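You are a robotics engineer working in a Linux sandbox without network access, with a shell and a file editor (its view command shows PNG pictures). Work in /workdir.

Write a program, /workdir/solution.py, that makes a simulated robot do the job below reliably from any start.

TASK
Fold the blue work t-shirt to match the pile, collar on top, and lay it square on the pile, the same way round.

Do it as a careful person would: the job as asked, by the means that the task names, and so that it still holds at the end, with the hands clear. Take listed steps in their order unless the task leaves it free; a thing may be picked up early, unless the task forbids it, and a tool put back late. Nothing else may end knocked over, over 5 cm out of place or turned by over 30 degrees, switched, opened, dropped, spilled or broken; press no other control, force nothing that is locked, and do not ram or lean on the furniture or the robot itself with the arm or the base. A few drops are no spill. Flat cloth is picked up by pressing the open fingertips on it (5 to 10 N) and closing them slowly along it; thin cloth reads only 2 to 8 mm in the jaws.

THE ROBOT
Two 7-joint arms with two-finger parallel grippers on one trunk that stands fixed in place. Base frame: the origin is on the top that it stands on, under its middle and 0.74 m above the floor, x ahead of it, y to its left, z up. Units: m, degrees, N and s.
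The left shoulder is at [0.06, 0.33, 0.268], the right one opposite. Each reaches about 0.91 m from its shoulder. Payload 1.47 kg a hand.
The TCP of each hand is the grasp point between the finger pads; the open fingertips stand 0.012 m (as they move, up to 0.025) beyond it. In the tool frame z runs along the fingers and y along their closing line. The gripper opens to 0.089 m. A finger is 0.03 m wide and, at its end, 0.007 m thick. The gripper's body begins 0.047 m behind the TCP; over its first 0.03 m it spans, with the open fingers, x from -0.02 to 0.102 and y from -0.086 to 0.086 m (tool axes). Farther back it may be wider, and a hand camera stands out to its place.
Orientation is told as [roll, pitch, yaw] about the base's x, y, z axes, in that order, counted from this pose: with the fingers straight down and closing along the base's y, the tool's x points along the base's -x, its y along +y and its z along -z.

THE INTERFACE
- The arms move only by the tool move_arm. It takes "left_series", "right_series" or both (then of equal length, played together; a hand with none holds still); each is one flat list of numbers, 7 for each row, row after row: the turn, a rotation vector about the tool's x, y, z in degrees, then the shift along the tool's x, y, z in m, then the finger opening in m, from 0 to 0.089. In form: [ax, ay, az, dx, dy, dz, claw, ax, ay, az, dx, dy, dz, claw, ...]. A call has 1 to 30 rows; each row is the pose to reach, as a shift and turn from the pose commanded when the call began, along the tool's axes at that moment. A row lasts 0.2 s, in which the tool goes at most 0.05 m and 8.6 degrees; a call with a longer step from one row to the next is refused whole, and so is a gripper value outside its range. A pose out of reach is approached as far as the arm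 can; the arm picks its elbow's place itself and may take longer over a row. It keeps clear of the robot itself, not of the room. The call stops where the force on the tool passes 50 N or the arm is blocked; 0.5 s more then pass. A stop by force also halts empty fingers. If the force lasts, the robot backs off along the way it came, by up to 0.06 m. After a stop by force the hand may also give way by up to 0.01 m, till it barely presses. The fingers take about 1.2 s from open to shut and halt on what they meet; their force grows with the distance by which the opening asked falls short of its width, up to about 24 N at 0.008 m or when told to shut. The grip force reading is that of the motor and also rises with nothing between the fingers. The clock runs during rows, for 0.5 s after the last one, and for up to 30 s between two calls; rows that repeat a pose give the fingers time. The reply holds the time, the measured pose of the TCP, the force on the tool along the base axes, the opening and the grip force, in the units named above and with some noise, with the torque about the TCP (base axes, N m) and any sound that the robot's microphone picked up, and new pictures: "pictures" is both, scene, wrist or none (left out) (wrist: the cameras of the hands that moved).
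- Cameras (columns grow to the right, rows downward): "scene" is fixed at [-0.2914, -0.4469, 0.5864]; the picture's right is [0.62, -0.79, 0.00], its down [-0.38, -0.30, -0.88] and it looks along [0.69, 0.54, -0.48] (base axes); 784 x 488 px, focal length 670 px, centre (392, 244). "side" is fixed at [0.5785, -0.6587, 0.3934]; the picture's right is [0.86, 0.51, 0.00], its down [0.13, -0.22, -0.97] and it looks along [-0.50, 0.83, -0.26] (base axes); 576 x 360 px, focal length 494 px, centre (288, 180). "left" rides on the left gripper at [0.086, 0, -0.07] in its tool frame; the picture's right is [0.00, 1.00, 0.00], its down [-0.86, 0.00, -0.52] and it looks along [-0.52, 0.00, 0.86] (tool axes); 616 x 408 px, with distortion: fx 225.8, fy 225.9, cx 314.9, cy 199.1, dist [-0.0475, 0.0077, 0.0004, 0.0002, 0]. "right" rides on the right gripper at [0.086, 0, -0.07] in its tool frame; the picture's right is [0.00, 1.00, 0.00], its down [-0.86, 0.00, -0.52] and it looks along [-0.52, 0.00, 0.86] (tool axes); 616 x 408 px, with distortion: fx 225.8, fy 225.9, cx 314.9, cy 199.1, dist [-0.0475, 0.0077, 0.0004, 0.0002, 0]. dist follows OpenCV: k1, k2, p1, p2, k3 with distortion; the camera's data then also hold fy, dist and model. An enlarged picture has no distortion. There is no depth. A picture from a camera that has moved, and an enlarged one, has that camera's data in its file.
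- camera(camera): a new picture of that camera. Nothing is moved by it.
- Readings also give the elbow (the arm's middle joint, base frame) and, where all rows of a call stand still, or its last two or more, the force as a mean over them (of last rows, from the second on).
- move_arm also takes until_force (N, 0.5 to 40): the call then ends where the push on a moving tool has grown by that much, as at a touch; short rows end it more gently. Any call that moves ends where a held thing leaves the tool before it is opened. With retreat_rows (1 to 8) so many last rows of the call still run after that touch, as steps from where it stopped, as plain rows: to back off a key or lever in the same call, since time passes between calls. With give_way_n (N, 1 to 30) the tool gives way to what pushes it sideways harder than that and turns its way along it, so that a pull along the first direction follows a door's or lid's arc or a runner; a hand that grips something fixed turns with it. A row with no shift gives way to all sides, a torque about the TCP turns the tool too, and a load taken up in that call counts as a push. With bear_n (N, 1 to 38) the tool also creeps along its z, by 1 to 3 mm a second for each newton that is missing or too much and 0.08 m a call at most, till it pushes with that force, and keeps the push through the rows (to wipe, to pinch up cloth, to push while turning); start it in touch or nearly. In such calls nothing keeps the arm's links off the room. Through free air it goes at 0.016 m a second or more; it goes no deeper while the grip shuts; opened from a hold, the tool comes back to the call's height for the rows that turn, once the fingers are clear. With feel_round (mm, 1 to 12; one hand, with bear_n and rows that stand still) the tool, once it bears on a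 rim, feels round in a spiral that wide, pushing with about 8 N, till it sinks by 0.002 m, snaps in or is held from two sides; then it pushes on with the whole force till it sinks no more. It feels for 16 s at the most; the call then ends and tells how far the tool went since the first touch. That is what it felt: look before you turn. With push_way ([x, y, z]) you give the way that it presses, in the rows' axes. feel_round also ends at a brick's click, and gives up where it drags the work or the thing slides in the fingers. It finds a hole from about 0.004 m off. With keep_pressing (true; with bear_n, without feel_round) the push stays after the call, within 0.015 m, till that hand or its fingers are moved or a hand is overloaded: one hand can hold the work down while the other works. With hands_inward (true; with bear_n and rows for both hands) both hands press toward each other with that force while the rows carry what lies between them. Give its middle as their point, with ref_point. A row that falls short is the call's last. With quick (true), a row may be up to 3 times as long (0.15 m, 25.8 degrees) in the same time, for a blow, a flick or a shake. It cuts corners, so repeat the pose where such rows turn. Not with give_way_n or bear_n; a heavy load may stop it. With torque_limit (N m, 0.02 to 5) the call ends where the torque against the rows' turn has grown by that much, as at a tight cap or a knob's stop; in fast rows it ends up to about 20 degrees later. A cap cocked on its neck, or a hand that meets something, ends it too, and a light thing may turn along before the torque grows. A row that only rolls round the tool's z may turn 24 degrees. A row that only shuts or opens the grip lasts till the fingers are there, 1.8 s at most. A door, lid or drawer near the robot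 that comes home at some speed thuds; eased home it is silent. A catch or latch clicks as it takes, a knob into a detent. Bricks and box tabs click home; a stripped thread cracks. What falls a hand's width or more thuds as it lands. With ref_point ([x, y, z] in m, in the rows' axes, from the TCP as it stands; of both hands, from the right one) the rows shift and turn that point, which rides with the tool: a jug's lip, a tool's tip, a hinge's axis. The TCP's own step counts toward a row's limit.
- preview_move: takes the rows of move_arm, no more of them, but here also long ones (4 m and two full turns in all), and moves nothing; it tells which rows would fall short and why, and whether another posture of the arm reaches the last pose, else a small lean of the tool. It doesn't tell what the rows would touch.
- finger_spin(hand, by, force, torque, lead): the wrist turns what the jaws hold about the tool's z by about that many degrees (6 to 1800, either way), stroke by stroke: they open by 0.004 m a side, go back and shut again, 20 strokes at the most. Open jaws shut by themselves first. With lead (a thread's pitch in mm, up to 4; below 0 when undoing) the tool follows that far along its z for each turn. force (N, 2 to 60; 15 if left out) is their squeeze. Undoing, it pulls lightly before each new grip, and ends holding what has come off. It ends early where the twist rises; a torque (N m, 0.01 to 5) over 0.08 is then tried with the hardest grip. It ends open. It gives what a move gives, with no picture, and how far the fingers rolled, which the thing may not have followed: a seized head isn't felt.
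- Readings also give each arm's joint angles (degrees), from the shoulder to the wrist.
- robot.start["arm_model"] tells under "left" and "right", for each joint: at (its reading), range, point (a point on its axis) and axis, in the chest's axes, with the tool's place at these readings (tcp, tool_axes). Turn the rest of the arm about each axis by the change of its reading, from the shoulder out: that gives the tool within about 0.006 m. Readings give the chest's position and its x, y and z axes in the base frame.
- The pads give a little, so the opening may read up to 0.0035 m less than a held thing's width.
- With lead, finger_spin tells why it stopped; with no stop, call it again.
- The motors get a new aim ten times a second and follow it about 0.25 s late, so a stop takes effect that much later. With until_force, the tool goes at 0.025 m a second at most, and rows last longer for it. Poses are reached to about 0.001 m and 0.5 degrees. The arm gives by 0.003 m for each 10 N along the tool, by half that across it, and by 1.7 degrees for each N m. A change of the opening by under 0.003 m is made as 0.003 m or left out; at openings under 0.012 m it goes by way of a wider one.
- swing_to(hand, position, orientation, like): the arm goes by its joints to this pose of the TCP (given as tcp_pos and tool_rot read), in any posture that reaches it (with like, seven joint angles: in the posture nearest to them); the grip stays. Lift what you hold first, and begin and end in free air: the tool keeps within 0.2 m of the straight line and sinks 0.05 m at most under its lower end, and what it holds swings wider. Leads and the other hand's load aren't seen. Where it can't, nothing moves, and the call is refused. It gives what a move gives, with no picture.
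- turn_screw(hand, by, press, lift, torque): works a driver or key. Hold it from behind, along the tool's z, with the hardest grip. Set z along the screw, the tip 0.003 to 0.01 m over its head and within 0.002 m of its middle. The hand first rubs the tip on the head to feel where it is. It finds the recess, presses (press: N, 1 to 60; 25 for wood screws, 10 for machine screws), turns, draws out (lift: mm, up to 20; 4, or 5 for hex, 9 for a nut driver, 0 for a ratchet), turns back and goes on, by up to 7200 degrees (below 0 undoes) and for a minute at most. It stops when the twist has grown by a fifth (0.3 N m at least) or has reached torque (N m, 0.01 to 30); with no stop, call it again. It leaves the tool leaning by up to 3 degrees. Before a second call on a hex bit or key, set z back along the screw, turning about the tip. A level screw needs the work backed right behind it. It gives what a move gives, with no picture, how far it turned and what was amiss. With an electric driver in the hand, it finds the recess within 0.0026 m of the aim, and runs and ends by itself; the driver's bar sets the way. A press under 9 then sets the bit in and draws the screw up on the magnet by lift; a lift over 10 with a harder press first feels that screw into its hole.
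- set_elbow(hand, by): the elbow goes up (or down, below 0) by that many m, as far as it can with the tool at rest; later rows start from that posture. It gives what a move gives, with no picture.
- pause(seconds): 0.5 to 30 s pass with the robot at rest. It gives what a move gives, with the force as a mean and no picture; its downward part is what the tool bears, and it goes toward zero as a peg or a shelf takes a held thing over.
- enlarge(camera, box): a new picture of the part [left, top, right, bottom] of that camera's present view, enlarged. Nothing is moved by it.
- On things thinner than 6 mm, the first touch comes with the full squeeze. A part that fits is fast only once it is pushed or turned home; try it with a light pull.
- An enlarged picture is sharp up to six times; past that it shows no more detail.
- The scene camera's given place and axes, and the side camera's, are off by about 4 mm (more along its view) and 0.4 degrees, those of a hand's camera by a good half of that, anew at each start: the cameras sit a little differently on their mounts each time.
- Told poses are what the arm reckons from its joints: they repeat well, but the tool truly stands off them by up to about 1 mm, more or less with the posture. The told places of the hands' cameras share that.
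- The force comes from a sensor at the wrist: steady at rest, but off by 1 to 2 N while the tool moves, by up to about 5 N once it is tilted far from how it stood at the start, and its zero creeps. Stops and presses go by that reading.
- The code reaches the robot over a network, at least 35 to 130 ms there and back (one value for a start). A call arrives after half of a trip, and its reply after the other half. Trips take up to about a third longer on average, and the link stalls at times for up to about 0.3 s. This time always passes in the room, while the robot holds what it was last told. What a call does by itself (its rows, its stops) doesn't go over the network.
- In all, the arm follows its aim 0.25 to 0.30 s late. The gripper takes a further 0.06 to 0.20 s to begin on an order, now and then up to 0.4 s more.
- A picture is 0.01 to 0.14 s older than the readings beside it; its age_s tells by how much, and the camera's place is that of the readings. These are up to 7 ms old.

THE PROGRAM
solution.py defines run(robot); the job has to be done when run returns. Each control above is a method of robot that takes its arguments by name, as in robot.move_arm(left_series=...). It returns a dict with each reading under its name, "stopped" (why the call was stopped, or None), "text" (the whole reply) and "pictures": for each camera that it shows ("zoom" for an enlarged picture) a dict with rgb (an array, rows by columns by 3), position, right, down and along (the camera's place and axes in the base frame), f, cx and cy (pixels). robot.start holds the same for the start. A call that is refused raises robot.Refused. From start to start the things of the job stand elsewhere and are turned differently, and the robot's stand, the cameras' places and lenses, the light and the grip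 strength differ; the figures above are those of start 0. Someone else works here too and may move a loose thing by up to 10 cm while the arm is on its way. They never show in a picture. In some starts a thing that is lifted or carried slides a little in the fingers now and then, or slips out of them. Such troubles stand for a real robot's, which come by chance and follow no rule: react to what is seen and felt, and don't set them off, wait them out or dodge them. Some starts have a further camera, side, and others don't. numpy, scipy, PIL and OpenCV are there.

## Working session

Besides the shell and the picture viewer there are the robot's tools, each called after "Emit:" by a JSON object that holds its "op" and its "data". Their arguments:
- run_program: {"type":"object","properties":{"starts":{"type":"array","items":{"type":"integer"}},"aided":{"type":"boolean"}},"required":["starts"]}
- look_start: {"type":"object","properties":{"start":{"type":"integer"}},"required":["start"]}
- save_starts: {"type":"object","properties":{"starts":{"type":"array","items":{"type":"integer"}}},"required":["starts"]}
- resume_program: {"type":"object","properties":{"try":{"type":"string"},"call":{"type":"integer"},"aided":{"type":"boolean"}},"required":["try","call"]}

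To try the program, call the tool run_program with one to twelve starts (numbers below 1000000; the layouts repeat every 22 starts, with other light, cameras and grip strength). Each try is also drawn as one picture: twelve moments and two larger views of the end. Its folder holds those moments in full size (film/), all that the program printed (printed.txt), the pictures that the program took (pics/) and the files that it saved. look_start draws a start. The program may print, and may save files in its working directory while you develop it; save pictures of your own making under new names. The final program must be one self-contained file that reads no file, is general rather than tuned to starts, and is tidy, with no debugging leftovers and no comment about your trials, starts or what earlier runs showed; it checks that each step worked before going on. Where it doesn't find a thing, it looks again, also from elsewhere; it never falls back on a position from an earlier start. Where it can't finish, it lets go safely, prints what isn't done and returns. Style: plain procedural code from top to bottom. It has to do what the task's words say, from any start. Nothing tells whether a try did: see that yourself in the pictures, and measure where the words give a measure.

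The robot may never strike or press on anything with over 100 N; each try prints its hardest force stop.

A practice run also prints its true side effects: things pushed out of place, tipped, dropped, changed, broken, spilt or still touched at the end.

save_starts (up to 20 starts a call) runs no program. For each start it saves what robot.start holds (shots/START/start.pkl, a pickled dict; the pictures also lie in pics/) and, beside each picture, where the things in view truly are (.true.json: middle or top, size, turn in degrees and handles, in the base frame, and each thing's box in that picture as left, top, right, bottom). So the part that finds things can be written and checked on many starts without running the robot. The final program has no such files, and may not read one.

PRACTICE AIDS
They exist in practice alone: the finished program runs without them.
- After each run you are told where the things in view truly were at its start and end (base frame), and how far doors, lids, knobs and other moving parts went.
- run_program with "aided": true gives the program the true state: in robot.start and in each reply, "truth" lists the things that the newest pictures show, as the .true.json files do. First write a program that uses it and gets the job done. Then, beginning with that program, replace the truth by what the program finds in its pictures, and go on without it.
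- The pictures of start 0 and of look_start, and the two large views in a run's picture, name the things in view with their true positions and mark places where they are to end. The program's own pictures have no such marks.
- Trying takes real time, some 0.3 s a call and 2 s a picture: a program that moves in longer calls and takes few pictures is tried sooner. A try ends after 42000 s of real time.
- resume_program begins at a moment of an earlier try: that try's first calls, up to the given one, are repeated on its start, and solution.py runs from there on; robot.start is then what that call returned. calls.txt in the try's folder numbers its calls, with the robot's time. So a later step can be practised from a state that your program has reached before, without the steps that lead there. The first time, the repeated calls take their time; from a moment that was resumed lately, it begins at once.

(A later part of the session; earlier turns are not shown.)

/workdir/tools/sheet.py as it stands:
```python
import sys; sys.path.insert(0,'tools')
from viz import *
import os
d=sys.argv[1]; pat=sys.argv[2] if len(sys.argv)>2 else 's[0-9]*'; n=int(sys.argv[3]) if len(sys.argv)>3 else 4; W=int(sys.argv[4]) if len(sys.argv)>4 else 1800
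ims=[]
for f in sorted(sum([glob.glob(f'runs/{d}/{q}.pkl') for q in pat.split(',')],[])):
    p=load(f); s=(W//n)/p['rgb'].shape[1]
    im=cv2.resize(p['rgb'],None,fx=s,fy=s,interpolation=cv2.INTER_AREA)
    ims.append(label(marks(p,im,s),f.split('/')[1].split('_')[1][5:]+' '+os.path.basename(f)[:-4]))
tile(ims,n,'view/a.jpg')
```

```bash
cd /workdir && cat src/e_route.py src/f_steps.py
```

```text
# ---------------------------------------------------------------- routes for two hands with the shirt

HOVER = 0.13

# A side fold is held this far from the shoulder's edge and from the hem, with this span between the hands.
SHOULDER_INSET, HEM_INSET, SPAN = 0.021, 0.055, 0.576


def free_room(places, overhang):
    """How far places lie from the pile, the robot's feet and a line that far beyond the table's edges."""
    room = np.minimum(overhang - outside(KNOWN["table"], TABLE, places), outside(KNOWN["pile"], FOLDED - 0.03, places) - 0.01)
    for x, y, _, radius in STAND_BALLS[STAND_BALLS[:, 2] < 0.15]:
        room = np.minimum(room, np.linalg.norm(places - (x, y), axis=-1) - radius + 0.01)
    return room


def places_for(outline, stations, ahead, count, overhang=0.0):
    """Good frames, pointing roughly to the bearing ahead, for laying cloth down; each with a cost.

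    The outline of the cloth is given for the frame's left half, the stations of the hands as pairs.
    """
    spots, step, half = GRID[::3, ::3], 3 * CELL, 80
    room = np.float32(free_room(spots, overhang))
    inside = room > 0
    found = []
    for off in range(-60, 61, 5):
        corners = np.int32(np.round(from_frame((0, 0, ahead + off), mirrored(outline)) / step + half))
        shape = cv2.fillConvexPoly(np.zeros((2 * half + 1,) * 2, np.uint8), cv2.convexHull(corners), 1).T
        gaps = cv2.erode(room, shape)[inside]
        frames = np.c_[spots[inside], np.full(len(gaps), ahead + off)]
        hands = left_first(from_frame(frames[:, None, None], np.reshape(stations, (-1, 2, 2))))
        reach = np.linalg.norm(hands - KNOWN["shoulders"], axis=-1)
        strain = ((0.21 / reach) ** 4 + (reach / 0.62) ** 8
                  + (np.maximum(0.05 - outside(KNOWN["pile"], FOLDED, hands), 0) / 0.02) ** 2
                  + (np.maximum(0.09 - looked_up(KNOWN["space"], hands), 0) / 0.03) ** 2)
        costs = (np.maximum(0.035 - gaps, 0) / 0.012) ** 2 + strain.sum((1, 2)) + (off / 35) ** 2
        found.append((costs.min(), off, frames[costs.argmin()]))
    chosen = []
    for cost, _, frame in sorted(found):
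        if all(abs(frame[2] - other[2]) >= 20 and cost < least + 8 for least, other in chosen):
            chosen.append((cost, frame))
    return chosen[:count]


def hands_at(frame, ahead, spread):
    """Places for the two hands, side by side across a frame."""
    return left_first(from_frame(frame, mirrored([(ahead, spread / 2)])))


def left_first(points):
    return np.take_along_axis(points, np.argsort(-points[..., 1:], -2), -2)


def stop(points, height, facing, firmness):
    """Aims for both hands; their facings count from the line that runs from the right hand to the left."""
    line = bearing(points[0] - points[1])
    return np.array([aim((*point, height), line + turn, firmness) for point, turn in zip(points, facing)])


def part_way(first, last, share):
    """Two hands' places on the way between two pairs of places; they turn so that the arms don't cross."""
    lines = np.array([first[0] - first[1], last[0] - last[1]])
    shares = np.array([1 - share, share])
    line = heading(90 + shares @ wrapped(bearing(lines) - 90)) * (shares @ np.linalg.norm(lines, axis=1))
    return shares @ [first.mean(0), last.mean(0)] + np.outer([0.5, -0.5], line)


def route(points, facing, pinching, lift, frame, lay, berth=0.22):
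    """The legs of one handling: down to two points, up through (share of the way, height),
    along a frame through (ahead, height, spread), and away. On the way up the hands give the shoulders a berth."""
    laid = [(hands_at(frame, ahead, spread), height) for ahead, height, spread in lay]
    lifted = [(part_way(points, laid[0][0], share), height) for share, height in lift]
    for (pair, height), shoulder in itertools.product(lifted, KNOWN["shoulders"]):
        away = min(np.linspace(*pair, 9) - shoulder, key=np.linalg.norm)
        pair += away * max(berth / np.linalg.norm(away) - 1, 0) * min(height / 0.3, 1)
    return {"hover": [stop(points, HOVER, facing, LEAVING)],
            "down": [stop(points, height, facing, pinching) for height in (0.06, 0.008)],
            "lift": [stop(*each, facing, CARRYING) for each in lifted] + [stop(*laid[0], facing, LAYING)],
            "lay": [stop(*each, facing, LAYING) for each in laid[1:]],
            "away": [stop(laid[-1][0], laid[-1][1] + 0.1, facing, LEAVING)]}


def ranked(routes, keep=4, swivels=((0, 0),)):
    """Solve routes, each given with a cost of its own and a tag; the best first, as cost, legs of postures, tag."""
    trials = []
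    for (price, legs, tag), swivel in itertools.product(routes, swivels):
        aims = np.concatenate(list(legs.values()))
        cost, run = solve(aims, first_guess(aims, swivel), 8)
        trials.append((price + cost + crowding(run) / 10, price, aims, run, legs, tag))
    plans = []
    for _, price, aims, run, legs, tag in sorted(trials, key=lambda trial: trial[0])[:keep]:
        cost, run = solve(aims, run, 40)
        parts = np.split(run, np.cumsum([len(leg) for leg in legs.values()]))
        plans.append((price + cost + crowding(run) / 3, dict(zip(legs, parts)), tag))
    return sorted(plans, key=lambda plan: plan[0])


def sleeve_route(ends, facing, frame, spread):
    lift = [(0.12, 0.13), (0.35, 0.27), (0.6, 0.40), (0.85, 0.50)]
    lay = [(-0.05, 0.56, spread), (0.07, 0.43, spread), (0.18, 0.32, spread - 0.01),
           (0.225, 0.21, min(spread, 0.56)), (0.23, 0.08, min(spread, 0.48))]
    return route(ends, facing, PLUCKING, lift, frame, lay)


def sleeve_routes(ends, ahead):
    """Routes for laying the hem open; the tag is the hands' facing and the frame that points from hem to collar."""
    outline = [(-0.045, 0.24), (0.18, 0.29), (0.24, 0.25), (0.32, 0.1)]
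    stations = mirrored([(-0.04, 0.3), (0, 0.215), (0.18, 0.3), (0.23, 0.25)])
    return [(price, sleeve_route(ends, facing, frame, np.linalg.norm(ends[0] - ends[1])), (facing, frame))
            for price, frame in places_for(outline, stations, ahead, 2)
            for facing in itertools.product((0, -90, 180), repeat=2)]


def hem_routes(corners, ahead):
    lift = [(0.05, 0.14), (0.2, 0.30), (0.45, 0.46), (0.72, 0.61)]
    lay = [(ahead, height, 0.43) for ahead, height in [(-0.01, 0.7), (0.1, 0.56), (0.22, 0.41), (0.28, 0.35), (0.15, 0.225),
                                                       (0.27, 0.125), (0.378, 0.035), (0.372, 0.012)]]
    outline = [(0, 0.07), (0.075, 0.2), (0.14, 0.27), (0.25, 0.29), (0.4, 0.24)]
    stations = mirrored([(0.02, 0.215), (0.15, 0.215), (0.37, 0.215)])
    facing = (ahead + 90, ahead + 90)
    return [(price, route(left_first(corners), np.add(facing, twists), PLUCKING, lift, frame, lay), frame)
            for price, frame in places_for(outline, stations, ahead, 3, 0.01)
            for twists in itertools.product((45, -45), repeat=2)]


def strip_routes(fold_lines):
    """Routes for the side folds from the ends (shoulder, hem) of the left and the right fold line.

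    The tag is the frame of the strip to be, pointing to its collar.
    """
    lift = [(0.05, 0.13), (0.25, 0.27), (0.5, 0.38), (0.75, 0.46)]
    lay = halved(np.array([(ahead, height, SPAN) for ahead, height in
                           [(0.078, 0.51), (-0.037, 0.392), (-0.152, 0.275), (-0.012, 0.15), (0.118, 0.015)]]))
    outline = [(-SPAN / 2 - HEM_INSET, 0.125), (-0.15, 0.145), (0.2, 0.145), (SPAN / 2 + 0.015, 0.135), (SPAN / 2 + 0.035, 0.07)]
    stations = [((SPAN / 2, aside), (-SPAN / 2, aside)) for aside in (-0.135, 0, 0.135)]
    routes = []
    for price, strip in places_for(outline, stations, 90, 2, 0.03) + places_for(outline, stations, -90, 2, 0.03):
        for sign, points in zip((1, -1), fold_lines):
            held = points if strip[2] > 0 else points[::-1]
            routes += [(price, route(held, facing, PINCHING, lift, strip + [0, 0, 90 * sign], lay), strip)
                       for facing in itertools.product((0, 180), repeat=2)]
    return routes


def pile_routes(crease, early):
    """Routes from two points on the strip's crease (its left, its right) onto the pile.

    The hand that comes from afar lets go that many stops before the end.
    """
    pile, far = KNOWN["pile"], 1 - pile_side()
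    frame = pile + [0, 0, 180]
    spread = np.linalg.norm(crease[0] - crease[1]) - 0.004
    order = np.argsort(-to_frame(pile, KNOWN["shoulders"])[:, 1])
    first = min((ahead for ahead in np.arange(-0.215, -0.15, 0.005) if
                 np.linalg.norm(hands_at(frame, ahead, spread)[far] - KNOWN["shoulders"][far]) < 0.9), default=-0.15)
    lift = [(0, 0.2), (0.08, 0.37), (0.28, 0.425), (0.48, 0.425), (0.67, 0.425), (0.84, 0.425)]
    lay = [(ahead, PILE_HEIGHT + height, spread) for ahead, height in
           [(first, 0.355), (first + 0.025, 0.315), (-0.11, 0.27), (-0.03, 0.21), (0.04, 0.15),
            (0.08, 0.1), (0.11, 0.06), (0.135, 0.04), (0.156, 0.025)]]
    routes = []
    for facing in itertools.product((0, 180), repeat=2):
        legs = route(crease[order], facing, PINCHING, lift, frame, lay, 0.17)
        if early:
            waiting = legs["lay"][-early - 1][far]
            for aims in legs["lay"][-early:] + legs["away"]:
                aims[far] = aim(waiting[:3] + [0, 0, 0.07], waiting[3], LEAVING)
        routes.append((8 * early, legs, early))
    return routes


def pile_side():
    """The arm that stands nearer to the pile."""
    return np.linalg.norm(KNOWN["shoulders"] - KNOWN["pile"][:2], axis=1).argmin()


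def pile_plans(crease, earlies, keep):
    return ranked([each for early in earlies for each in pile_routes(crease, early)], keep, [(0, 0), 95 * np.eye(2)[pile_side()]])


def pull_routes(start, end, closing):
    """Routes for one hand that pinches the shirt on the pile, with its jaws along a bearing, and pulls it."""
    def at(point, height, firmness):
        aims = rest_aims()
        aims[pile_side()] = aim((*point, PILE_HEIGHT + height), facing, firmness)
        return aims

    routes = []
    for facing in (closing + 90, closing - 90):
        routes.append((0, {"hover": [at(start, HOVER, LEAVING)], "down": [at(start, 0.07, PINCHING), at(start, 0.018, PINCHING)],
                           "lift": [at(start, 0.02, PINCHING)], "lay": [at(end, 0.02, PINCHING)],
                           "away": [at(end, HOVER, LEAVING)]}, facing))
    return routes


# ---------------------------------------------------------------- the steps

def survey():
    """Find the table, the space for the arms and the pile."""
    for side, angles in zip((1, 0), posture_for(rest_aims())[::-1]):
        swing(side, angles)
    pictures = hand_pictures()
    go_to(rest_aims(30))
    pictures += hand_pictures()
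    KNOWN["table"], contrast = find_table(pictures)
    KNOWN["space"] = find_space(pictures)
    KNOWN["pile"], filled = find_pile(pictures)
    if contrast < 0.1 or filled < 0.82:
        raise Setback("the table or the pile is not to be seen")


def view_of_pile():
    """A picture from straight above the pile."""
    side, aims = pile_side(), rest_aims()
    way = KNOWN["pile"][:2] - KNOWN["shoulders"][side]
    place = KNOWN["shoulders"][side] + max(np.linalg.norm(way) - 0.06, 0.3) * heading(bearing(way))
    aims[side] = aim((*place, 0.5), bearing(way), EXACT)
    go_to(aims)
    return hand_pictures([side])


def measure_pile():
    """Take the pile's place and turn anew, from the print on its top shirt."""
    pictures = view_of_pile()
    KNOWN["space"] = np.maximum(KNOWN["space"], find_space(pictures))
    lettering = find_print(pictures, outside(KNOWN["pile"], FOLDED, GRID) < -0.03, PILE_HEIGHT)
    if lettering is None:
        raise Setback("the pile is not where it was")
    KNOWN["pile"] = np.array([*from_frame(lettering, (0.072, 0)), lettering[2]])


def approach(plans, cloth):
    """Hover over the cloth for the best plan that the robot finds in reach; gives its legs and tag."""
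    plans = [(0.008, legs, tag) for _, legs, tag in plans]
    while plans:
        slack, legs, tag = plans.pop(0)
        set_out(legs["hover"][0])
        short = shortfall(np.concatenate(list(legs.values())[1:]), (0, 1))
        if short < slack:
            break
        if short < 0.03:
            plans.append((0.03, legs, tag))
        rest()
    else:
        raise Setback("the arms do not reach")
    for side, picture in enumerate(hand_pictures()):
        near = np.linalg.norm(GRID - arm_chain(side, legs["down"][:, side])[2][-1, :2], axis=-1) < 0.08
        tint = blueness(picture, GRID[near], 0.008)
        if np.mean(((tint > BLUE) != cloth[near])[np.isfinite(tint)]) > 0.25:
            raise Setback("the shirt has been moved")
    return legs, tag


def take(legs, opening, least, sides=(0, 1)):
    KNOWN["jaws"][list(sides)] = opening
    follow(legs["down"], sides, 0.02)
    pinch(opening, sides)
    check_grip(least, sides)
    follow(legs["lift"], sides)
    check_grip(least, sides)


def let_go(legs, sides=(0, 1)):
    set_jaws([0.035], sides)
    follow(legs["away"], sides)
    rest()


def open_hem(ahead, bearings=range(0, 180, 3)):
    """Hang the shirt from its two ends, draw it taut and lay it down toward a bearing; gives the bearing of its hem."""
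    cloth = find_shirt(hand_pictures(), 0.012)
    ends = left_first(far_ends(cloth, bearings))
    legs, (facing, frame) = approach(ranked(sleeve_routes(ends, ahead), 4, [(0, 0), (30, 30), (-30, -30)]), cloth)
    take(legs, 0.045, 0.0015)
    wide = np.array([stop(hands_at(frame, -0.05, spread), 0.56, facing, LAYING) for spread in (0.6, 0.65)])
    run = solve(wide, np.array([readings("joint angles")] * 2), movable=[[False], [True]])[1]
    call("move_arm", **rows_through(run[1:], (0, 1), 0.01, 8), until_force=4)
    tips = [place + FINGERTIP * axes[:, 2] for place, axes in map(pose_now, (0, 1))]
    aims = sleeve_route(ends, facing, frame, np.linalg.norm(tips[0] - tips[1]) - 0.015)
    run = solve(np.concatenate([aims["lift"][-1:], aims["lay"], aims["away"]]),
                np.concatenate([[readings("joint angles")], legs["lay"], legs["away"]]),
                movable=np.arange(len(legs["lay"]) + 2)[:, None] > 0)[1]
    follow(run[1:-1])
    let_go({"away": run[-1:]})
    return wrapped(frame[2] + 180)


def lay_flat(hem):
    """Hang the shirt from its hem and lay it down, collar first; gives the hem's bearing."""
    cloth = find_shirt(hand_pictures(), 0.004)
    corners = hem_corners(cloth, hem)
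    if not 0.36 < np.linalg.norm(corners[0] - corners[1]) < SHIRT_WIDTH + 0.04:
        raise Setback("the hem does not lie open")
    hem = wrapped(bearing(corners[0] - corners[1]) - 90)
    points = corners - 0.032 * heading(hem + np.array([45, -45]))
    legs, frame = approach(ranked(hem_routes(points, 0 if abs(hem) < 90 else 180)), cloth)
    take(legs, 0.04, 0.0015)
    call("pause", seconds=0.5)
    follow(legs["lay"][:4])
    follow(legs["lay"][4:])
    let_go(legs)
    return frame[2]


def crease_of(strip, behind):
    return from_frame(strip, mirrored([(-behind, 0.088)]))


def fold_sides(hem):
    """Fold both sides of the flat shirt under it."""
    pictures = hand_pictures()
    cloth = find_shirt(pictures, 0.004)
    corners = hem_corners(cloth, hem)
    collar = bearing(corners[0] - corners[1]) + 90
    neck, misfit = find_neck(cloth, collar)
    sides = np.array([edge_along(cloth, corners.mean(0) + HEM_INSET * heading(collar), collar + turn) for turn in (90, -90)])
    if abs(np.linalg.norm(sides[0] - sides[1]) - SHIRT_WIDTH) > 0.06 or misfit > 0.012:
        raise Setback("the shirt does not lie flat")
    chest = GRID[np.linalg.norm(GRID - from_frame(neck, (-0.19, 0)), axis=-1) < 0.08]
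    if np.sum(blue_map(pictures, chest, 0.005) < 0) < 10:
        raise Setback("the back is on top")
    waist = (*sides.mean(0), collar)
    lines = [np.array([edge_along(cloth, from_frame(neck, (-0.1, aside)), neck[2]) - SHOULDER_INSET * heading(neck[2]),
                       edge_along(cloth, from_frame(waist, (0, aside)), collar + 180) + HEM_INSET * heading(collar)])
             for aside in (0.135, -0.135)]
    routes = strip_routes(lines)
    onward = {strip: pile_plans(crease_of(strip, 0.03), [2], 1)[0][0] for strip in {tuple(tag) for _, _, tag in routes}}
    legs, _ = approach(ranked([(price + onward[tuple(tag)], legs, tag) for price, legs, tag in routes]), cloth)
    take(legs, 0.04, 0.0015)
    call("pause", seconds=0.5)
    follow(legs["lay"][:4])
    follow(legs["lay"][4:])
    let_go(legs)


def lay_on_pile():
    """Halve the strip by lifting it at its crease, and lay it on the pile."""
    measure_pile()
    rest()
    pictures = hand_pictures()
    cloth = find_shirt(pictures, 0.008)
    lettering = find_print(pictures, depth_in(cloth) > 0.02, 0.012)
    if lettering is None:
        raise Setback("the front of the folded shirt is not on top")
    sides = np.array([[edge_along(cloth, from_frame(lettering, (ahead, 0)), lettering[2] + turn) for turn in (90, -90)]
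                      for ahead in np.linspace(-0.3, 0.14, 12)])
    slope, aside = np.polyfit(*to_frame(lettering, sides.mean(1)).T, 1)
    strip = np.array([*from_frame(lettering, (0, aside)), lettering[2] + np.degrees(slope)])
    crease = crease_of(strip, 0.112)
    legs, early = approach(pile_plans(crease, (0, 2, 3), 5), cloth)
    take(legs, 0.07, 0.005)
    call("pause", seconds=1.5)
    follow(legs["lay"][:3], pace=0.025)
    follow(legs["lay"][3:len(legs["lay"]) - early], pace=0.02)
    if early:
        set_jaws([0.035], [1 - pile_side()])
        follow(legs["lay"][-early:][:1], [1 - pile_side()])
        follow(legs["lay"][-early:], pace=0.02)
    let_go(legs)
    return np.array([*to_frame(lettering, from_frame(strip, (0.072, 0))), np.degrees(slope)])


def find_pack(middle):
    """The frame of the folded shirt on the pile, given that frame as seen from its lettering."""
    lettering = find_print(view_of_pile(), outside(KNOWN["pile"], FOLDED, GRID) < -0.02, PILE_HEIGHT + 0.025)
    if lettering is None:
        raise Setback("the front of the folded shirt is not on top of the pile")
    return np.array([*from_frame(lettering, middle[:2]), lettering[2] + middle[2]])


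def pull(start, end, closing):
    sides = [pile_side()]
    legs = ranked(pull_routes(start, end, closing))[0][1]
    rest()
    set_out(legs["hover"][0])
    take(legs, 0.06, 0.003, sides)
    follow(legs["lay"], sides, 0.015)
    let_go(legs, sides)


def square_up(middle):
    pack = find_pack(middle)
    if to_frame(KNOWN["pile"], pack)[0] > 0.015:
        pull(from_frame(pack, (-0.135, 0)), from_frame(KNOWN["pile"], (-0.12, 0)), pack[2])
        find_pack(middle)


def begin(robot):
    chest = np.array(robot.start["chest position"])
    arms = [{name: np.array(value, float) for name, value in robot.start["arm_model"][hand].items()} for hand in HANDS]
    KNOWN.update(robot=robot, reply=robot.start, chest=chest, arms=arms, jaws=np.full(2, WIDE_OPEN),
                 shoulders=np.array([(chest + arm["point"][0])[:2] for arm in arms]),
                 space=np.ones(GRID.shape[:2]), pile=np.array([9.0, 9.0, 0.0]))
    for side, mirror in enumerate((1, -1)):
        upright = arm_chain(side, np.zeros((1, 7)))[1][0, RIDES_ON]
        arms[side]["balls"] = np.einsum("bji,bj->bi", upright, ARM_BALLS[:, 1:4] * [1, mirror, 1])


def run(robot):
    begin(robot)
    survey()
    measure_pile()
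    rest()
    hem = open_hem(180 if abs(KNOWN["pile"][2]) > 90 else 0)
    fold_sides(lay_flat(hem))
    square_up(lay_on_pile())
```

```bash
cd /workdir && cat dev/log.py tools/build.sh tools/logs.sh tools/plantest.py tools/fake.py tools/sub.py; ls dev tools runs | head -150
```

```text
# ================= development wrapper
import builtins, pickle, time, traceback
DEV = {"n": 0, "calls": 0, "step": ""}
np.set_printoptions(linewidth=200, suppress=True, precision=3)

def log(*a):
    with open("log.txt", "a") as f:
        builtins.print("[%d %.0f]" % (DEV["calls"], KNOWN["reply"]["time"]), *a, file=f)

def keep(p, name, truth=None):
    DEV["n"] += 1
    q = dict(p); q["truth"] = truth; q["rgb"] = cv2.imencode(".png", p["rgb"])[1]
    q["known"] = {k: KNOWN.get(k) for k in ("table", "pile")}
    pickle.dump(q, open("s%03d_%s_%s.pkl" % (DEV["n"], DEV["step"], name), "wb"))

_call = call
def call(control, **a):
    try:
        r = _call(control, **a)
    except Exception as e:
        DEV["calls"] += 1
        log("REFUSED", control, a.get("hand"), np.round(a.get("like", 0)), str(e)[:300]); raise
    DEV["calls"] += 1
    if r.get("stopped"): log("STOPPED", control, r["stopped"], *readings("joint angles").round())
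    for k in r:
        if "reach" in k or "short" in k: log("  !!", control, k, str(r[k])[:400])
        if "sound" in k and r[k]: log("  sound", r[k])
    if control in ("camera", "enlarge"):
        for k, p in r["pictures"].items():
            keep(p, DEV.get("tag", "") + k + ("T" if p["position"][2] > 0.53 and k in HANDS and KNOWN["jaws"].min() > .08 else ""), r.get("truth"))
    return r

def snap(tag):
    DEV["tag"] = tag + "_"
    for c in DEV["cams"]: call("camera", camera=c)
    DEV["tag"] = ""

def wrap(name, before=None, after=None):
    f = globals()[name]
    def g(*a, **k):
        if before: before(*a, **k)
        t = time.process_time(); r = f(*a, **k); DEV["dt"] = time.process_time() - t
        if after: after(r, *a, **k)
        return r
    g.__name__ = name; g.__doc__ = f.__doc__
    globals()[name] = g

def _tips(): return np.array([p + FINGERTIP * R[:, 2] for p, R in map(pose_now, (0, 1))])

def _followed(r, postures, sides=(0, 1), *a, **k):
    want = np.array([arm_chain(i, postures[-1:, i])[2][0] for i in (0, 1)])
    log(" at", *_tips(), "err", np.linalg.norm(_tips() - want, axis=1), "dq", np.abs(readings("joint angles") - postures[-1]).max(1).round(), "w", readings("gripper_width") * 1000, "F", np.linalg.norm(readings("ft_force"), axis=1).round())
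    if KNOWN["jaws"].min() < 0.01: snap("z%02d" % (100 * _tips()[0, 2]))
wrap("follow", after=_followed)
wrap("pinch", after=lambda r, *a, **k: log(" pinched", *_tips(), readings("gripper_width") * 1000))
wrap("ranked", after=lambda r, routes, keep=4, swivels=0: keep > 1 and log(" plans", len(routes), "%.1fs" % DEV["dt"], [round(p[0]) for p in r], r[0][2]))
for _n in ("find_table", "find_pile", "find_print", "far_ends", "hem_corners", "find_neck", "shortfall"):
    wrap(_n, after=lambda r, *a, _n=_n, **k: log(" ", _n, str(r).replace("\n", "")))

def zoom(cam, centre, size, tag):
    p = _call("camera", camera=cam)["pictures"][cam]; DEV["calls"] += 1
    r = np.array(centre) - p["position"]; d = r @ p["along"]
    x, y = r @ p["right"] / d, r @ p["down"] / d; k = p.get("dist", [0, 0]); q = x * x + y * y; s = 1 + q * (k[0] + q * k[1])
    u, v, h = p["cx"] + p["f"] * x * s, p["cy"] + p["f"] * y * s, p["f"] * size / d; H, W = p["rgb"].shape[:2]
    box = [int(max(u - h, 0)), int(max(v - h, 0)), int(min(u + h, W)), int(min(v + h, H))]
    if d > 0 and box[2] - box[0] > 30 and box[3] - box[1] > 30:
        DEV["tag"] = tag + cam + "_"; call("enlarge", camera=cam, box=box); DEV["tag"] = ""

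def _packed(r, *a):
    log("  pack off", to_frame(KNOWN["pile"], r), wrapped(r[2] - KNOWN["pile"][2]))
    for cam in list(HANDS) + DEV["cams"]: zoom(cam, [*KNOWN["pile"][:2], .07], .27, "pack")
wrap("find_pack", after=_packed)
wrap("way_from", after=lambda r, *a, **k: crowding(r) > 20 and log("  way crowded", round(crowding(r))))

def _enter(n):
    def f(*a, **k):
        DEV["step"] = n
        log("==", n, a, "wall %d" % (time.time() - DEV["t0"]))
        pickle.dump(({k: v for k, v in KNOWN.items() if k not in ("robot", "reply", "space")}, np.float16(KNOWN["space"]), a), open("known_%d.pk" % DEV["calls"], "wb"))
    return f
for _n in [n for n in ("survey", "open_hem", "lay_flat", "fold_sides", "lay_on_pile", "square_up", "recover") if n in globals()]:
    wrap(_n, _enter(_n), lambda r, *a, _n=_n, **k: log("   ->", _n, r))

_run = run
def run(robot):
    DEV["t0"] = time.time()
    DEV["cams"] = [c for c in ("scene", "side") if c in robot.start["pictures"]] or ["scene"]
    KNOWN["reply"] = robot.start
    try:
        globals().get("experiment", _run)(robot)
    except Exception:
        log(traceback.format_exc())
    log("END wall %d" % (time.time() - DEV["t0"]))
cd /workdir; cat src/*.py > /tmp/main.py
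if [ "$1" = final ]; then cp /tmp/main.py solution.py; else cat /tmp/main.py dev/log.py $@ > solution.py; fi
python3 -m pyflakes solution.py 2>/dev/null; python3 -c "import solution" && wc -l /tmp/main.py; rm -rf __pycache__
for d in /workdir/runs/$1; do echo "=== $(basename $d)"; grep -v "^ \|^$\|every row is\|shortfall 0.0$\|Traceback\|find_table\|find_pile\|-> .* None" $d/log.txt | sed 's/np.float64//g; s/np.int64//g; s/array//g; s/  */ /g; s/\b0\././g' | grep -Ev "${2:-NOTHING}" | cut -c1-230; done
exec(open('/workdir/tools/off.py').read())
TR=pickle.load(open('dev/truth.pkl','rb')); start(0)
TA=dict(A=(.138,-.187,90),B=(.303,-.173,135),b=(.236,-.17,135),C=(.26,.185,90),D=(.238,.11,90))
LAY={0:('A',.188,-.59,87),6:('A',.192,-.576,84),10:('A',.142,-.569,91),1:('B',.596,-.427,127),5:('B',.547,-.457,142),9:('B',.641,-.33,134),11:('B',.582,-.392,129),12:('B',.559,-.438,128),15:('b',.558,-.352,140),16:('b',.528,-.394,124),18:('B',.578,-.427,131),19:('B',.563,-.407,139),21:('B',.54,-.445,123),
2:('C',.234,.57,-94),7:('C',.22,.58,-90),17:('C',.26,.58,-87),3:('D',.36,-.25,96),4:('D',.36,-.254,90),8:('D',.35,-.26,99),13:('D',.36,-.25,83),14:('D',.36,-.23,87),20:('D',.35,-.24,98)}
def setup(s):
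    k,x,y,a=LAY[s]; KNOWN['table']=np.array(TA[k],float); KNOWN['pile']=np.array([x,y,wrapped(a+90)],float)
    KNOWN['space']=find_space(pics('015_start%d'%dict(A=0,B=5,b=16,C=2,D=3)[k],'s00[1-4]_*'))
NAMES=sum([[h+n for n in ['tip']*3+['level']+['twist']*2+['lean']*3+['lim%d'%i for i in range(1,8)]+['reg']*2+['low%d'%i for i in range(22)]+['edge%d'%i for i in range(4,22)]+['stand%d'%i for i in range(4,22)]+['self%d'%i for i in range(11,22)]] for h in 'LR'],[])+['stretch']+['cross%d'%i for i in range(22)]
def balls_of(i,q):
    pl,tu,_,_=arm_chain(i,q); return pl[:,RIDES_ON]+np.einsum('nbij,bj->nbi',tu[:,RIDES_ON],KNOWN['arms'][i]['balls'])
def fine(run): return np.concatenate([run[:-1]+t*np.diff(run,axis=0) for t in (0,.25,.5,.75,1)])
def gap(a,ra,b,rb): return (np.linalg.norm(a[:,:,None]-b[:,None],axis=-1)-ra[:,None]-rb).min()
def room_gap(run):
    T=KNOWN['table']; p=to_frame(T,KNOWN['pile'][:2]); su=np.sign(p[0]); sv=np.sign(heading(KNOWN['pile'][2])@heading(T[2]+90))
    r=RADII; w=[];c=[]; BB=[]; st=[]
    for i in (0,1):
        b3=balls_of(i,fine(run)[:,i]); BB.append(b3); b=to_frame(T,b3)*[su,sv]; st+=[gap(b3[:,4:],r[4:],STAND_BALLS[None,:,:3],STAND_BALLS[:,3]),gap(b3[:,11:],r[11:],b3[:,:5],r[:5])]
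        w.append((.62-b[...,0]-r).min()); c.append((np.hypot(np.maximum(b[...,0]+.4,0),np.maximum(.38-b[...,1],0))-r).min())
    return round(min(w),3),round(min(c),3),'body',round(min(st),3),'arms',round(gap(BB[0],r,BB[1],r),3)
def report(name,routes,verbose=False,sw=((0,0),)):
    t=time.process_time(); routes=[(p,l,(tag,l,p)) for p,l,tag in routes]; P=ranked(routes,4,sw); cost,legs,(tag,al,price)=P[0]
    run=np.concatenate(list(legs.values())); aims=np.concatenate(list(al.values())); F=faults(run,aims)**2
    top=sorted([(F[:,j].sum(),NAMES[j],F[:,j].argmax()) for j in range(F.shape[1])])[::-1][:5]
    err=max(np.linalg.norm(arm_chain(i,run[:,i])[2]-aims[:,i,:3],axis=1)[aims[:,i,5]>=100].max() for i in (0,1))
    fac=wrapped(aims[2,:,3]-bearing(aims[2,0,:2]-aims[2,1,:2])).round()
    lean=[int(np.degrees(np.arcsin(arm_chain(i,run[2:3,i])[3][0,2,0]))) for i in (0,1)]
    print(' ',name,'n=%d %.1fs'%(len(routes),time.process_time()-t),[round(p[0]) for p in P],'price %.0f'%price,str(tag),'fac',fac,'lean',lean,'err %.3f'%err,'room',*room_gap(run),' '.join('%s@%d:%.0f'%(n,k,v) for v,n,k in top if v>1))
    W=[way_from(legs[k][0],rest_aims()) for k in ('hover','away')]
    print('       ways',*[(round(crowding(w)),*[x if isinstance(x,str) else float(x) for x in room_gap(w)]) for w in W])
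    if verbose:
        for w in W: G=faults(w,np.zeros((len(w),2,10)))**2; print(np.c_[w[:,0],w[:,1],G.sum(1)].round().astype(int),[NAMES[j] for j in np.argsort(-G.max(0))[:4]])
    if verbose: print(np.c_[run[:,0],run[:,1],F.sum(1)].round().astype(int))
    return tag,legs
if __name__=='__main__':
  for s in map(int,sys.argv[2].split(',')):
    setup(s); print(s,LAY[s]); w=sys.argv[1]; v='v' in w
    oc=np.array(TR[s]['blue work t-shirt'][s]['own_corners'])[2:,:2]; ends=left_first(oc+(oc[::-1]-oc)*.04)
    R=sleeve_routes(ends,180 if abs(KNOWN['pile'][2])>90 else 0); f1=report('P1',R,v,[(0, 0), (30, 30), (-30, -30)])[0] if '1' in w else R[0][2]
    f1=f1[1]
    R=hem_routes(hands_at(f1,.02,.435),0 if heading(KNOWN['pile'][2])[0]<0 else 180)
    f2=report('P2',R,v)[0] if '2' in w else R[0][2]
    if not set(w)&set('34'): continue
    R=strip_routes([from_frame(f2,[(.05,k*.135),(.345,k*.135)]) for k in (-1,1)])
    onward = {strip: pile_plans(crease_of(strip, 0.03), [2], 1)[0][0] for strip in {tuple(tag) for _, _, tag in R}}
    print('   strips',*[(np.round(k,3).tolist(),round([p for p,_,t in R if tuple(t)==k][0]),round(c)) for k,c in onward.items()])
    f3=report('P3',[(p+onward[tuple(t)],l,t) for p,l,t in R],v)[0] if '3' in w else min(R,key=lambda r:r[0]+onward[tuple(r[2])])[2]
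    if '4' in w:
        near = np.linalg.norm(KNOWN["shoulders"] - KNOWN["pile"][:2], axis=1).argmin()
        report('P4',[e for early in (0,2,3) for e in pile_routes(crease_of(f3,.03),early)],v,[(0,0),70*np.eye(2)[near]])
# kinematic stand-in for the robot: checks that the program runs through
import sys,os,pickle; sys.path[:0]=['/workdir','/workdir/tools']
os.environ['OPENBLAS_NUM_THREADS']='1'
import viz, numpy as np, solution as S
from scipy.spatial.transform import Rotation
s=int(sys.argv[1]); os.makedirs('/tmp/fake',exist_ok=True); os.chdir('/tmp/fake'); os.system('rm -f *')
class R:
    class Refused(Exception): pass
    start=pickle.load(open(f'/workdir/shots/{s}/start.pkl','rb')); r=dict(start)
    def swing_to(o,hand,position,orientation,like):
        o.r.update({hand+'_tcp_pos':position,hand+'_tool_rot':orientation,hand+'_joint angles':like}); return dict(o.r)
    def move_arm(o,**a):
        for i,h in enumerate(S.HANDS):
            if h+'_series' in a:
                rows=np.reshape(a[h+'_series'],(-1,7)); assert len(rows)<=30
                assert np.linalg.norm(np.diff(np.r_[[[0,0,0]],rows[:,3:6]],axis=0),axis=1).max()<.05
                p,A=S.pose_now(i); o.r[h+'_tcp_pos']=p+A@rows[-1,3:6]
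                o.r[h+'_tool_rot']=Rotation.from_matrix(A@Rotation.from_rotvec(rows[-1,:3],degrees=True).as_matrix()*[-1,1,-1]).as_euler('xyz',degrees=True)
                o.r[h+'_gripper_width']=max(rows[-1,6],.007)
        return dict(o.r)
    def camera(o,camera,box=None): return {'pictures':{camera:viz.load(f'/workdir/runs/005_start{s}/top_{camera}.pkl') if camera in S.HANDS else o.start['pictures'][camera]}}
    enlarge=camera
    def pause(o,seconds): return dict(o.r)
    def preview_move(o,**a): return {'text':'every row is in reach'}
S.run(R()); print(open('log.txt').read())
def sub(f,*pairs):
    f=f if '/' in f else 'src/'+f
    s=open(f).read()
    for a,b in zip(pairs[::2],pairs[1::2]):
        if isinstance(a,tuple): i=s.index(a[0]); j=s.index(a[1],i) if a[1] else len(s); s=s[:i]+b+s[j:]
        else:
            assert a in s,(f,a); s=s.replace(a,b)
    open(f,'w').write(s)
dev:
base.py
e1.py
e2.py
e3.py
e3_sfold.py
e4.py
e5.py
find_space.py
log.py
truth.pkl
x_cal.py
x_dry.py

runs:
002_start1
004_start0
004_start1
004_start2
004_start3
005_start0
005_start1
005_start10
005_start15
005_start16
005_start17
005_start18
005_start2
005_start3
005_start5
005_start8
005_start9
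006_start6
007_start7
008_start7
009_start7
010_start7
011_start7
012_start7
013_start7
014_start7
015_start0
015_start10
015_start15
015_start16
015_start17
015_start2
015_start3
015_start5
015_start6
015_start7
015_start8
015_start9
016_start1
016_start11
016_start12
016_start17
016_start2
016_start7
017_start0
017_start1
017_start11
017_start15
017_start3
017_start7
018_start23
018_start24
018_start28
018_start30
018_start31
018_start38
019_start27
019_start45
019_start46
019_start50
019_start52
019_start60
020_start27
020_start45
020_start46
020_start50
020_start52
020_start60

tools:
build.sh
cal.py
cal2.py
fake.py
last.sh
logs.sh
off.py
orth.py
ov.py
packs.py
plantest.py
sheet.py
sub.py
t1.py
t2.py
t3.py
t4.py
t5.py
tops.py
viz.py
```

```bash
cd /workdir && tail -22 runs/020_start50/log.txt | cut -c1-260; echo; tail -30 runs/020_start60/log.txt | cut -c1-260; tail -12 runs/020_start50/calls.txt | cut -c1-400; cat tools/off.py
```

```text
    square_up(lay_on_pile())
              ~~~~~~~~~~~^^
  File "solution.py", line 1000, in g
    t = time.process_time(); r = f(*a, **k); DEV["dt"] = time.process_time() - t
                                 ~^^^^^^^^^
  File "solution.py", line 900, in lay_on_pile
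    legs, early = approach(pile_plans(crease, (0, 2, 3), 5), cloth)
                  ~~~~~~~~^^^^^^^^^^^^^^^^^^^^^^^^^^^^^^^^^^^^^^^^^
  File "solution.py", line 787, in approach
    set_out(legs["hover"][0])
    ~~~~~~~^^^^^^^^^^^^^^^^^^
  File "solution.py", line 367, in set_out
    follow(run[1:])
    ~~~~~~^^^^^^^^^
  File "solution.py", line 1000, in g
    t = time.process_time(); r = f(*a, **k); DEV["dt"] = time.process_time() - t
                                 ~^^^^^^^^^
  File "solution.py", line 308, in follow
    raise Setback(f"a move was stopped: {stopped}")
<run_path>.Setback: a move was stopped: stopped in row 18 (left hand): the force on the tool passed its limit at 68 N (the readings are from after the stop) (hand on the other arm); the commanded pose is now the measured one

[82 224] END wall 1598

[55 137]   find_neck (array([  0.175,  -0.201, 232.076]), np.float64(0.00617912611335682))
[55 137]  plans 24 9.9s [90, 112, 144, 160] [  0.316   0.032 125.   ]
[58 173]  at [ 0.308 -0.246  0.129] [ 0.51  -0.048  0.131] err [0.004 0.003] dq [8. 1.] w [88.8 88.8] F [0. 0.]
[59 173]   !! preview_move every row is in reach 
[59 173]   shortfall 0.0
[62 176]  at [ 0.313 -0.244  0.007] [ 0.509 -0.044  0.008] err [0.001 0.001] dq [6. 1.] w [40.5 40.5] F [1. 0.]
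[63 184]  pinched [ 0.314 -0.246  0.004] [ 0.51  -0.043  0.003] [4.1 4.8]
[64 190]  at [0.08  0.23  0.505] [ 0.417 -0.248  0.507] err [0.003 0.004] dq [8. 1.] w [3.6 4.3] F [6. 6.]
[68 193] STOPPED move_arm stopped in row 8 (right hand): the held thing left the tool; the commanded pose is now the measured one [ 114.  -40.  -58.  123.  -16.  146. -152.] [18.  7.  2. 84. -2. 89. 75.]
[68 193] Traceback (most recent call last):
  File "solution.py", line 1048, in run
    globals().get("experiment", _run)(robot)
    ~~~~~~~~~~~~~~~~~~~~~~~~~~~~~~~~~^^^^^^^
  File "solution.py", line 955, in run
    fold_sides(lay_flat(hem))
    ~~~~~~~~~~^^^^^^^^^^^^^^^
  File "solution.py", line 1000, in g
    t = time.process_time(); r = f(*a, **k); DEV["dt"] = time.process_time() - t
                                 ~^^^^^^^^^
  File "solution.py", line 881, in fold_sides
    follow(legs["lay"][:4])
    ~~~~~~^^^^^^^^^^^^^^^^^
  File "solution.py", line 1000, in g
    t = time.process_time(); r = f(*a, **k); DEV["dt"] = time.process_time() - t
                                 ~^^^^^^^^^
  File "solution.py", line 308, in follow
    raise Setback(f"a move was stopped: {stopped}")
<run_path>.Setback: a move was stopped: stopped in row 8 (right hand): the held thing left the tool; the commanded pose is now the measured one

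[68 193] END wall 1586
71 184.2 s camera
72 185.6 s move_arm
73 187.6 s move_arm
74 193.5 s move_arm
75 198.2 s move_arm
76 198.3 s camera
77 203.4 s move_arm
78 203.5 s camera
79 203.6 s camera
80 217.6 s swing_to
81 219.3 s swing_to
82 224.0 s move_arm
import sys,time,pickle,os,glob; sys.path.insert(0,'/workdir/tools')
os.environ['OPENBLAS_NUM_THREADS']='1'; os.environ['OMP_NUM_THREADS']='1'
import viz
exec(''.join(open(f).read() for f in sorted(glob.glob('/workdir/src/*.py'))))
np.set_printoptions(linewidth=200,suppress=True,precision=3)
class _R:
    class Refused(Exception): pass
def start(s=0):
    r=_R(); r.start=pickle.load(open(f'/workdir/shots/{s%22}/start.pkl','rb')); begin(r)
def pics(d,pat): return [viz.load(f) for f in sorted(glob.glob(f'/workdir/runs/{d}/{pat}.pkl'))]
def surveyed(d):
    start(int(d.split('start')[1])); P=pics(d,'s00[1-4]_survey*')
    KNOWN['table']=find_table(P)[0]; KNOWN['space']=find_space(P); KNOWN['pile']=find_pile(P)[0]; return P
```

```bash
cd /workdir && grep -v '^ ' runs/020_start50/log.txt | tail -14 | cut -c1-330; ls runs/020_start60 runs/020_start60/film runs/020_start60/pics | head -120; python3 tools/sheet.py 020_start60 's*fold_sides*' 2 1500
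```

```text
[73 188]  at [0.237 0.18  0.111] [ 0.237 -0.395  0.11 ] err [0.001 0.001] dq [3. 7.] w [34.3 34.7] F [1. 1.]
[74 194]  at [0.378 0.239 0.525] [ 0.38  -0.241  0.525] err [0.002 0.001] dq [1. 3.] w [88.8 88.8] F [1. 1.]
[74 194]    -> fold_sides None
[74 194] == lay_on_pile () wall 1559
[75 198]  at [0.38  0.24  0.526] [ 0.2   -0.596  0.499] err [0.001 0.001] dq [0. 2.] w [88.8 88.8] F [0. 1.]
[76 198]   find_print [  0.263  -0.588 173.794]
[77 203]  at [0.38  0.239 0.524] [ 0.381 -0.24   0.526] err [0.001 0.002] dq [0. 1.] w [88.8 88.8] F [0. 0.]
[79 203]   find_print [  0.36   -0.181 -89.886]
[79 203]  plans 12 11.0s [26, 35, 39, 46, 57] 0
[82 224] STOPPED move_arm stopped in row 18 (left hand): the force on the tool passed its limit at 68 N (the readings are from after the stop) (hand on the other arm); the commanded pose is now the measured one [ 41.   4.  -9. 115.   7.  75.  45.] [ 60.   0. -24. 112.   2.  71.  26.]
[82 224] Traceback (most recent call last):
<run_path>.Setback: a move was stopped: stopped in row 18 (left hand): the force on the tool passed its limit at 68 N (the readings are from after the stop) (hand on the other arm); the commanded pose is now the measured one

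[82 224] END wall 1598
runs/020_start60:
calls.txt
film
film.png
known_0.pk
known_10.pk
known_30.pk
known_53.pk
log.txt
pics
printed.txt
s001_survey_leftT.pkl
s002_survey_rightT.pkl
s003_survey_leftT.pkl
s004_survey_rightT.pkl
s005_survey_rightT.pkl
s006_open_hem_leftT.pkl
s007_open_hem_rightT.pkl
s008_open_hem_left.pkl
s009_open_hem_right.pkl
s010_open_hem_z55_scene.pkl
s011_open_hem_z55_side.pkl
s012_open_hem_z07_scene.pkl
s013_open_hem_z07_side.pkl
s014_lay_flat_leftT.pkl
s015_lay_flat_rightT.pkl
s016_lay_flat_left.pkl
s017_lay_flat_right.pkl
s018_lay_flat_z69_scene.pkl
s019_lay_flat_z69_side.pkl
s020_lay_flat_z22_scene.pkl
s021_lay_flat_z22_side.pkl
s022_lay_flat_z01_scene.pkl
s023_lay_flat_z01_side.pkl
s024_fold_sides_leftT.pkl
s025_fold_sides_rightT.pkl
s026_fold_sides_left.pkl
s027_fold_sides_right.pkl
s028_fold_sides_z50_scene.pkl
s029_fold_sides_z50_side.pkl
solution.py

runs/020_start60/film:
00_0s.png
01_22s.png
02_48s.png
03_69s.png
04_76s.png
05_87s.png
06_104s.png
07_120s.png
08_129s.png
09_166s.png
10_190s.png
11_193s.png

runs/020_start60/pics:
000_left.json
000_left.png
000_right.json
000_right.png
000_scene.json
000_scene.png
000_side.json
000_side.png
004_left.json
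004_left.png
005_right.json
005_right.png
007_left.json
007_left.png
008_right.json
008_right.png
011_right.json
011_right.png
013_left.json
013_left.png
014_right.json
014_right.png
021_left.json
021_left.png
022_right.json
022_right.png
028_scene.json
028_scene.png
029_side.json
029_side.png
033_scene.json
033_scene.png
034_side.json
034_side.png
039_left.json
039_left.png
040_right.json
040_right.png
047_left.json
047_left.png
048_right.json
048_right.png
053_scene.json
053_scene.png
054_side.json
054_side.png
057_scene.json
057_scene.png
058_side.json
058_side.png
060_scene.json
060_scene.png
061_side.json
061_side.png
066_left.json
066_left.png
067_right.json
067_right.png
073_left.json
073_left.png
074_right.json
074_right.png
080_scene.json
```

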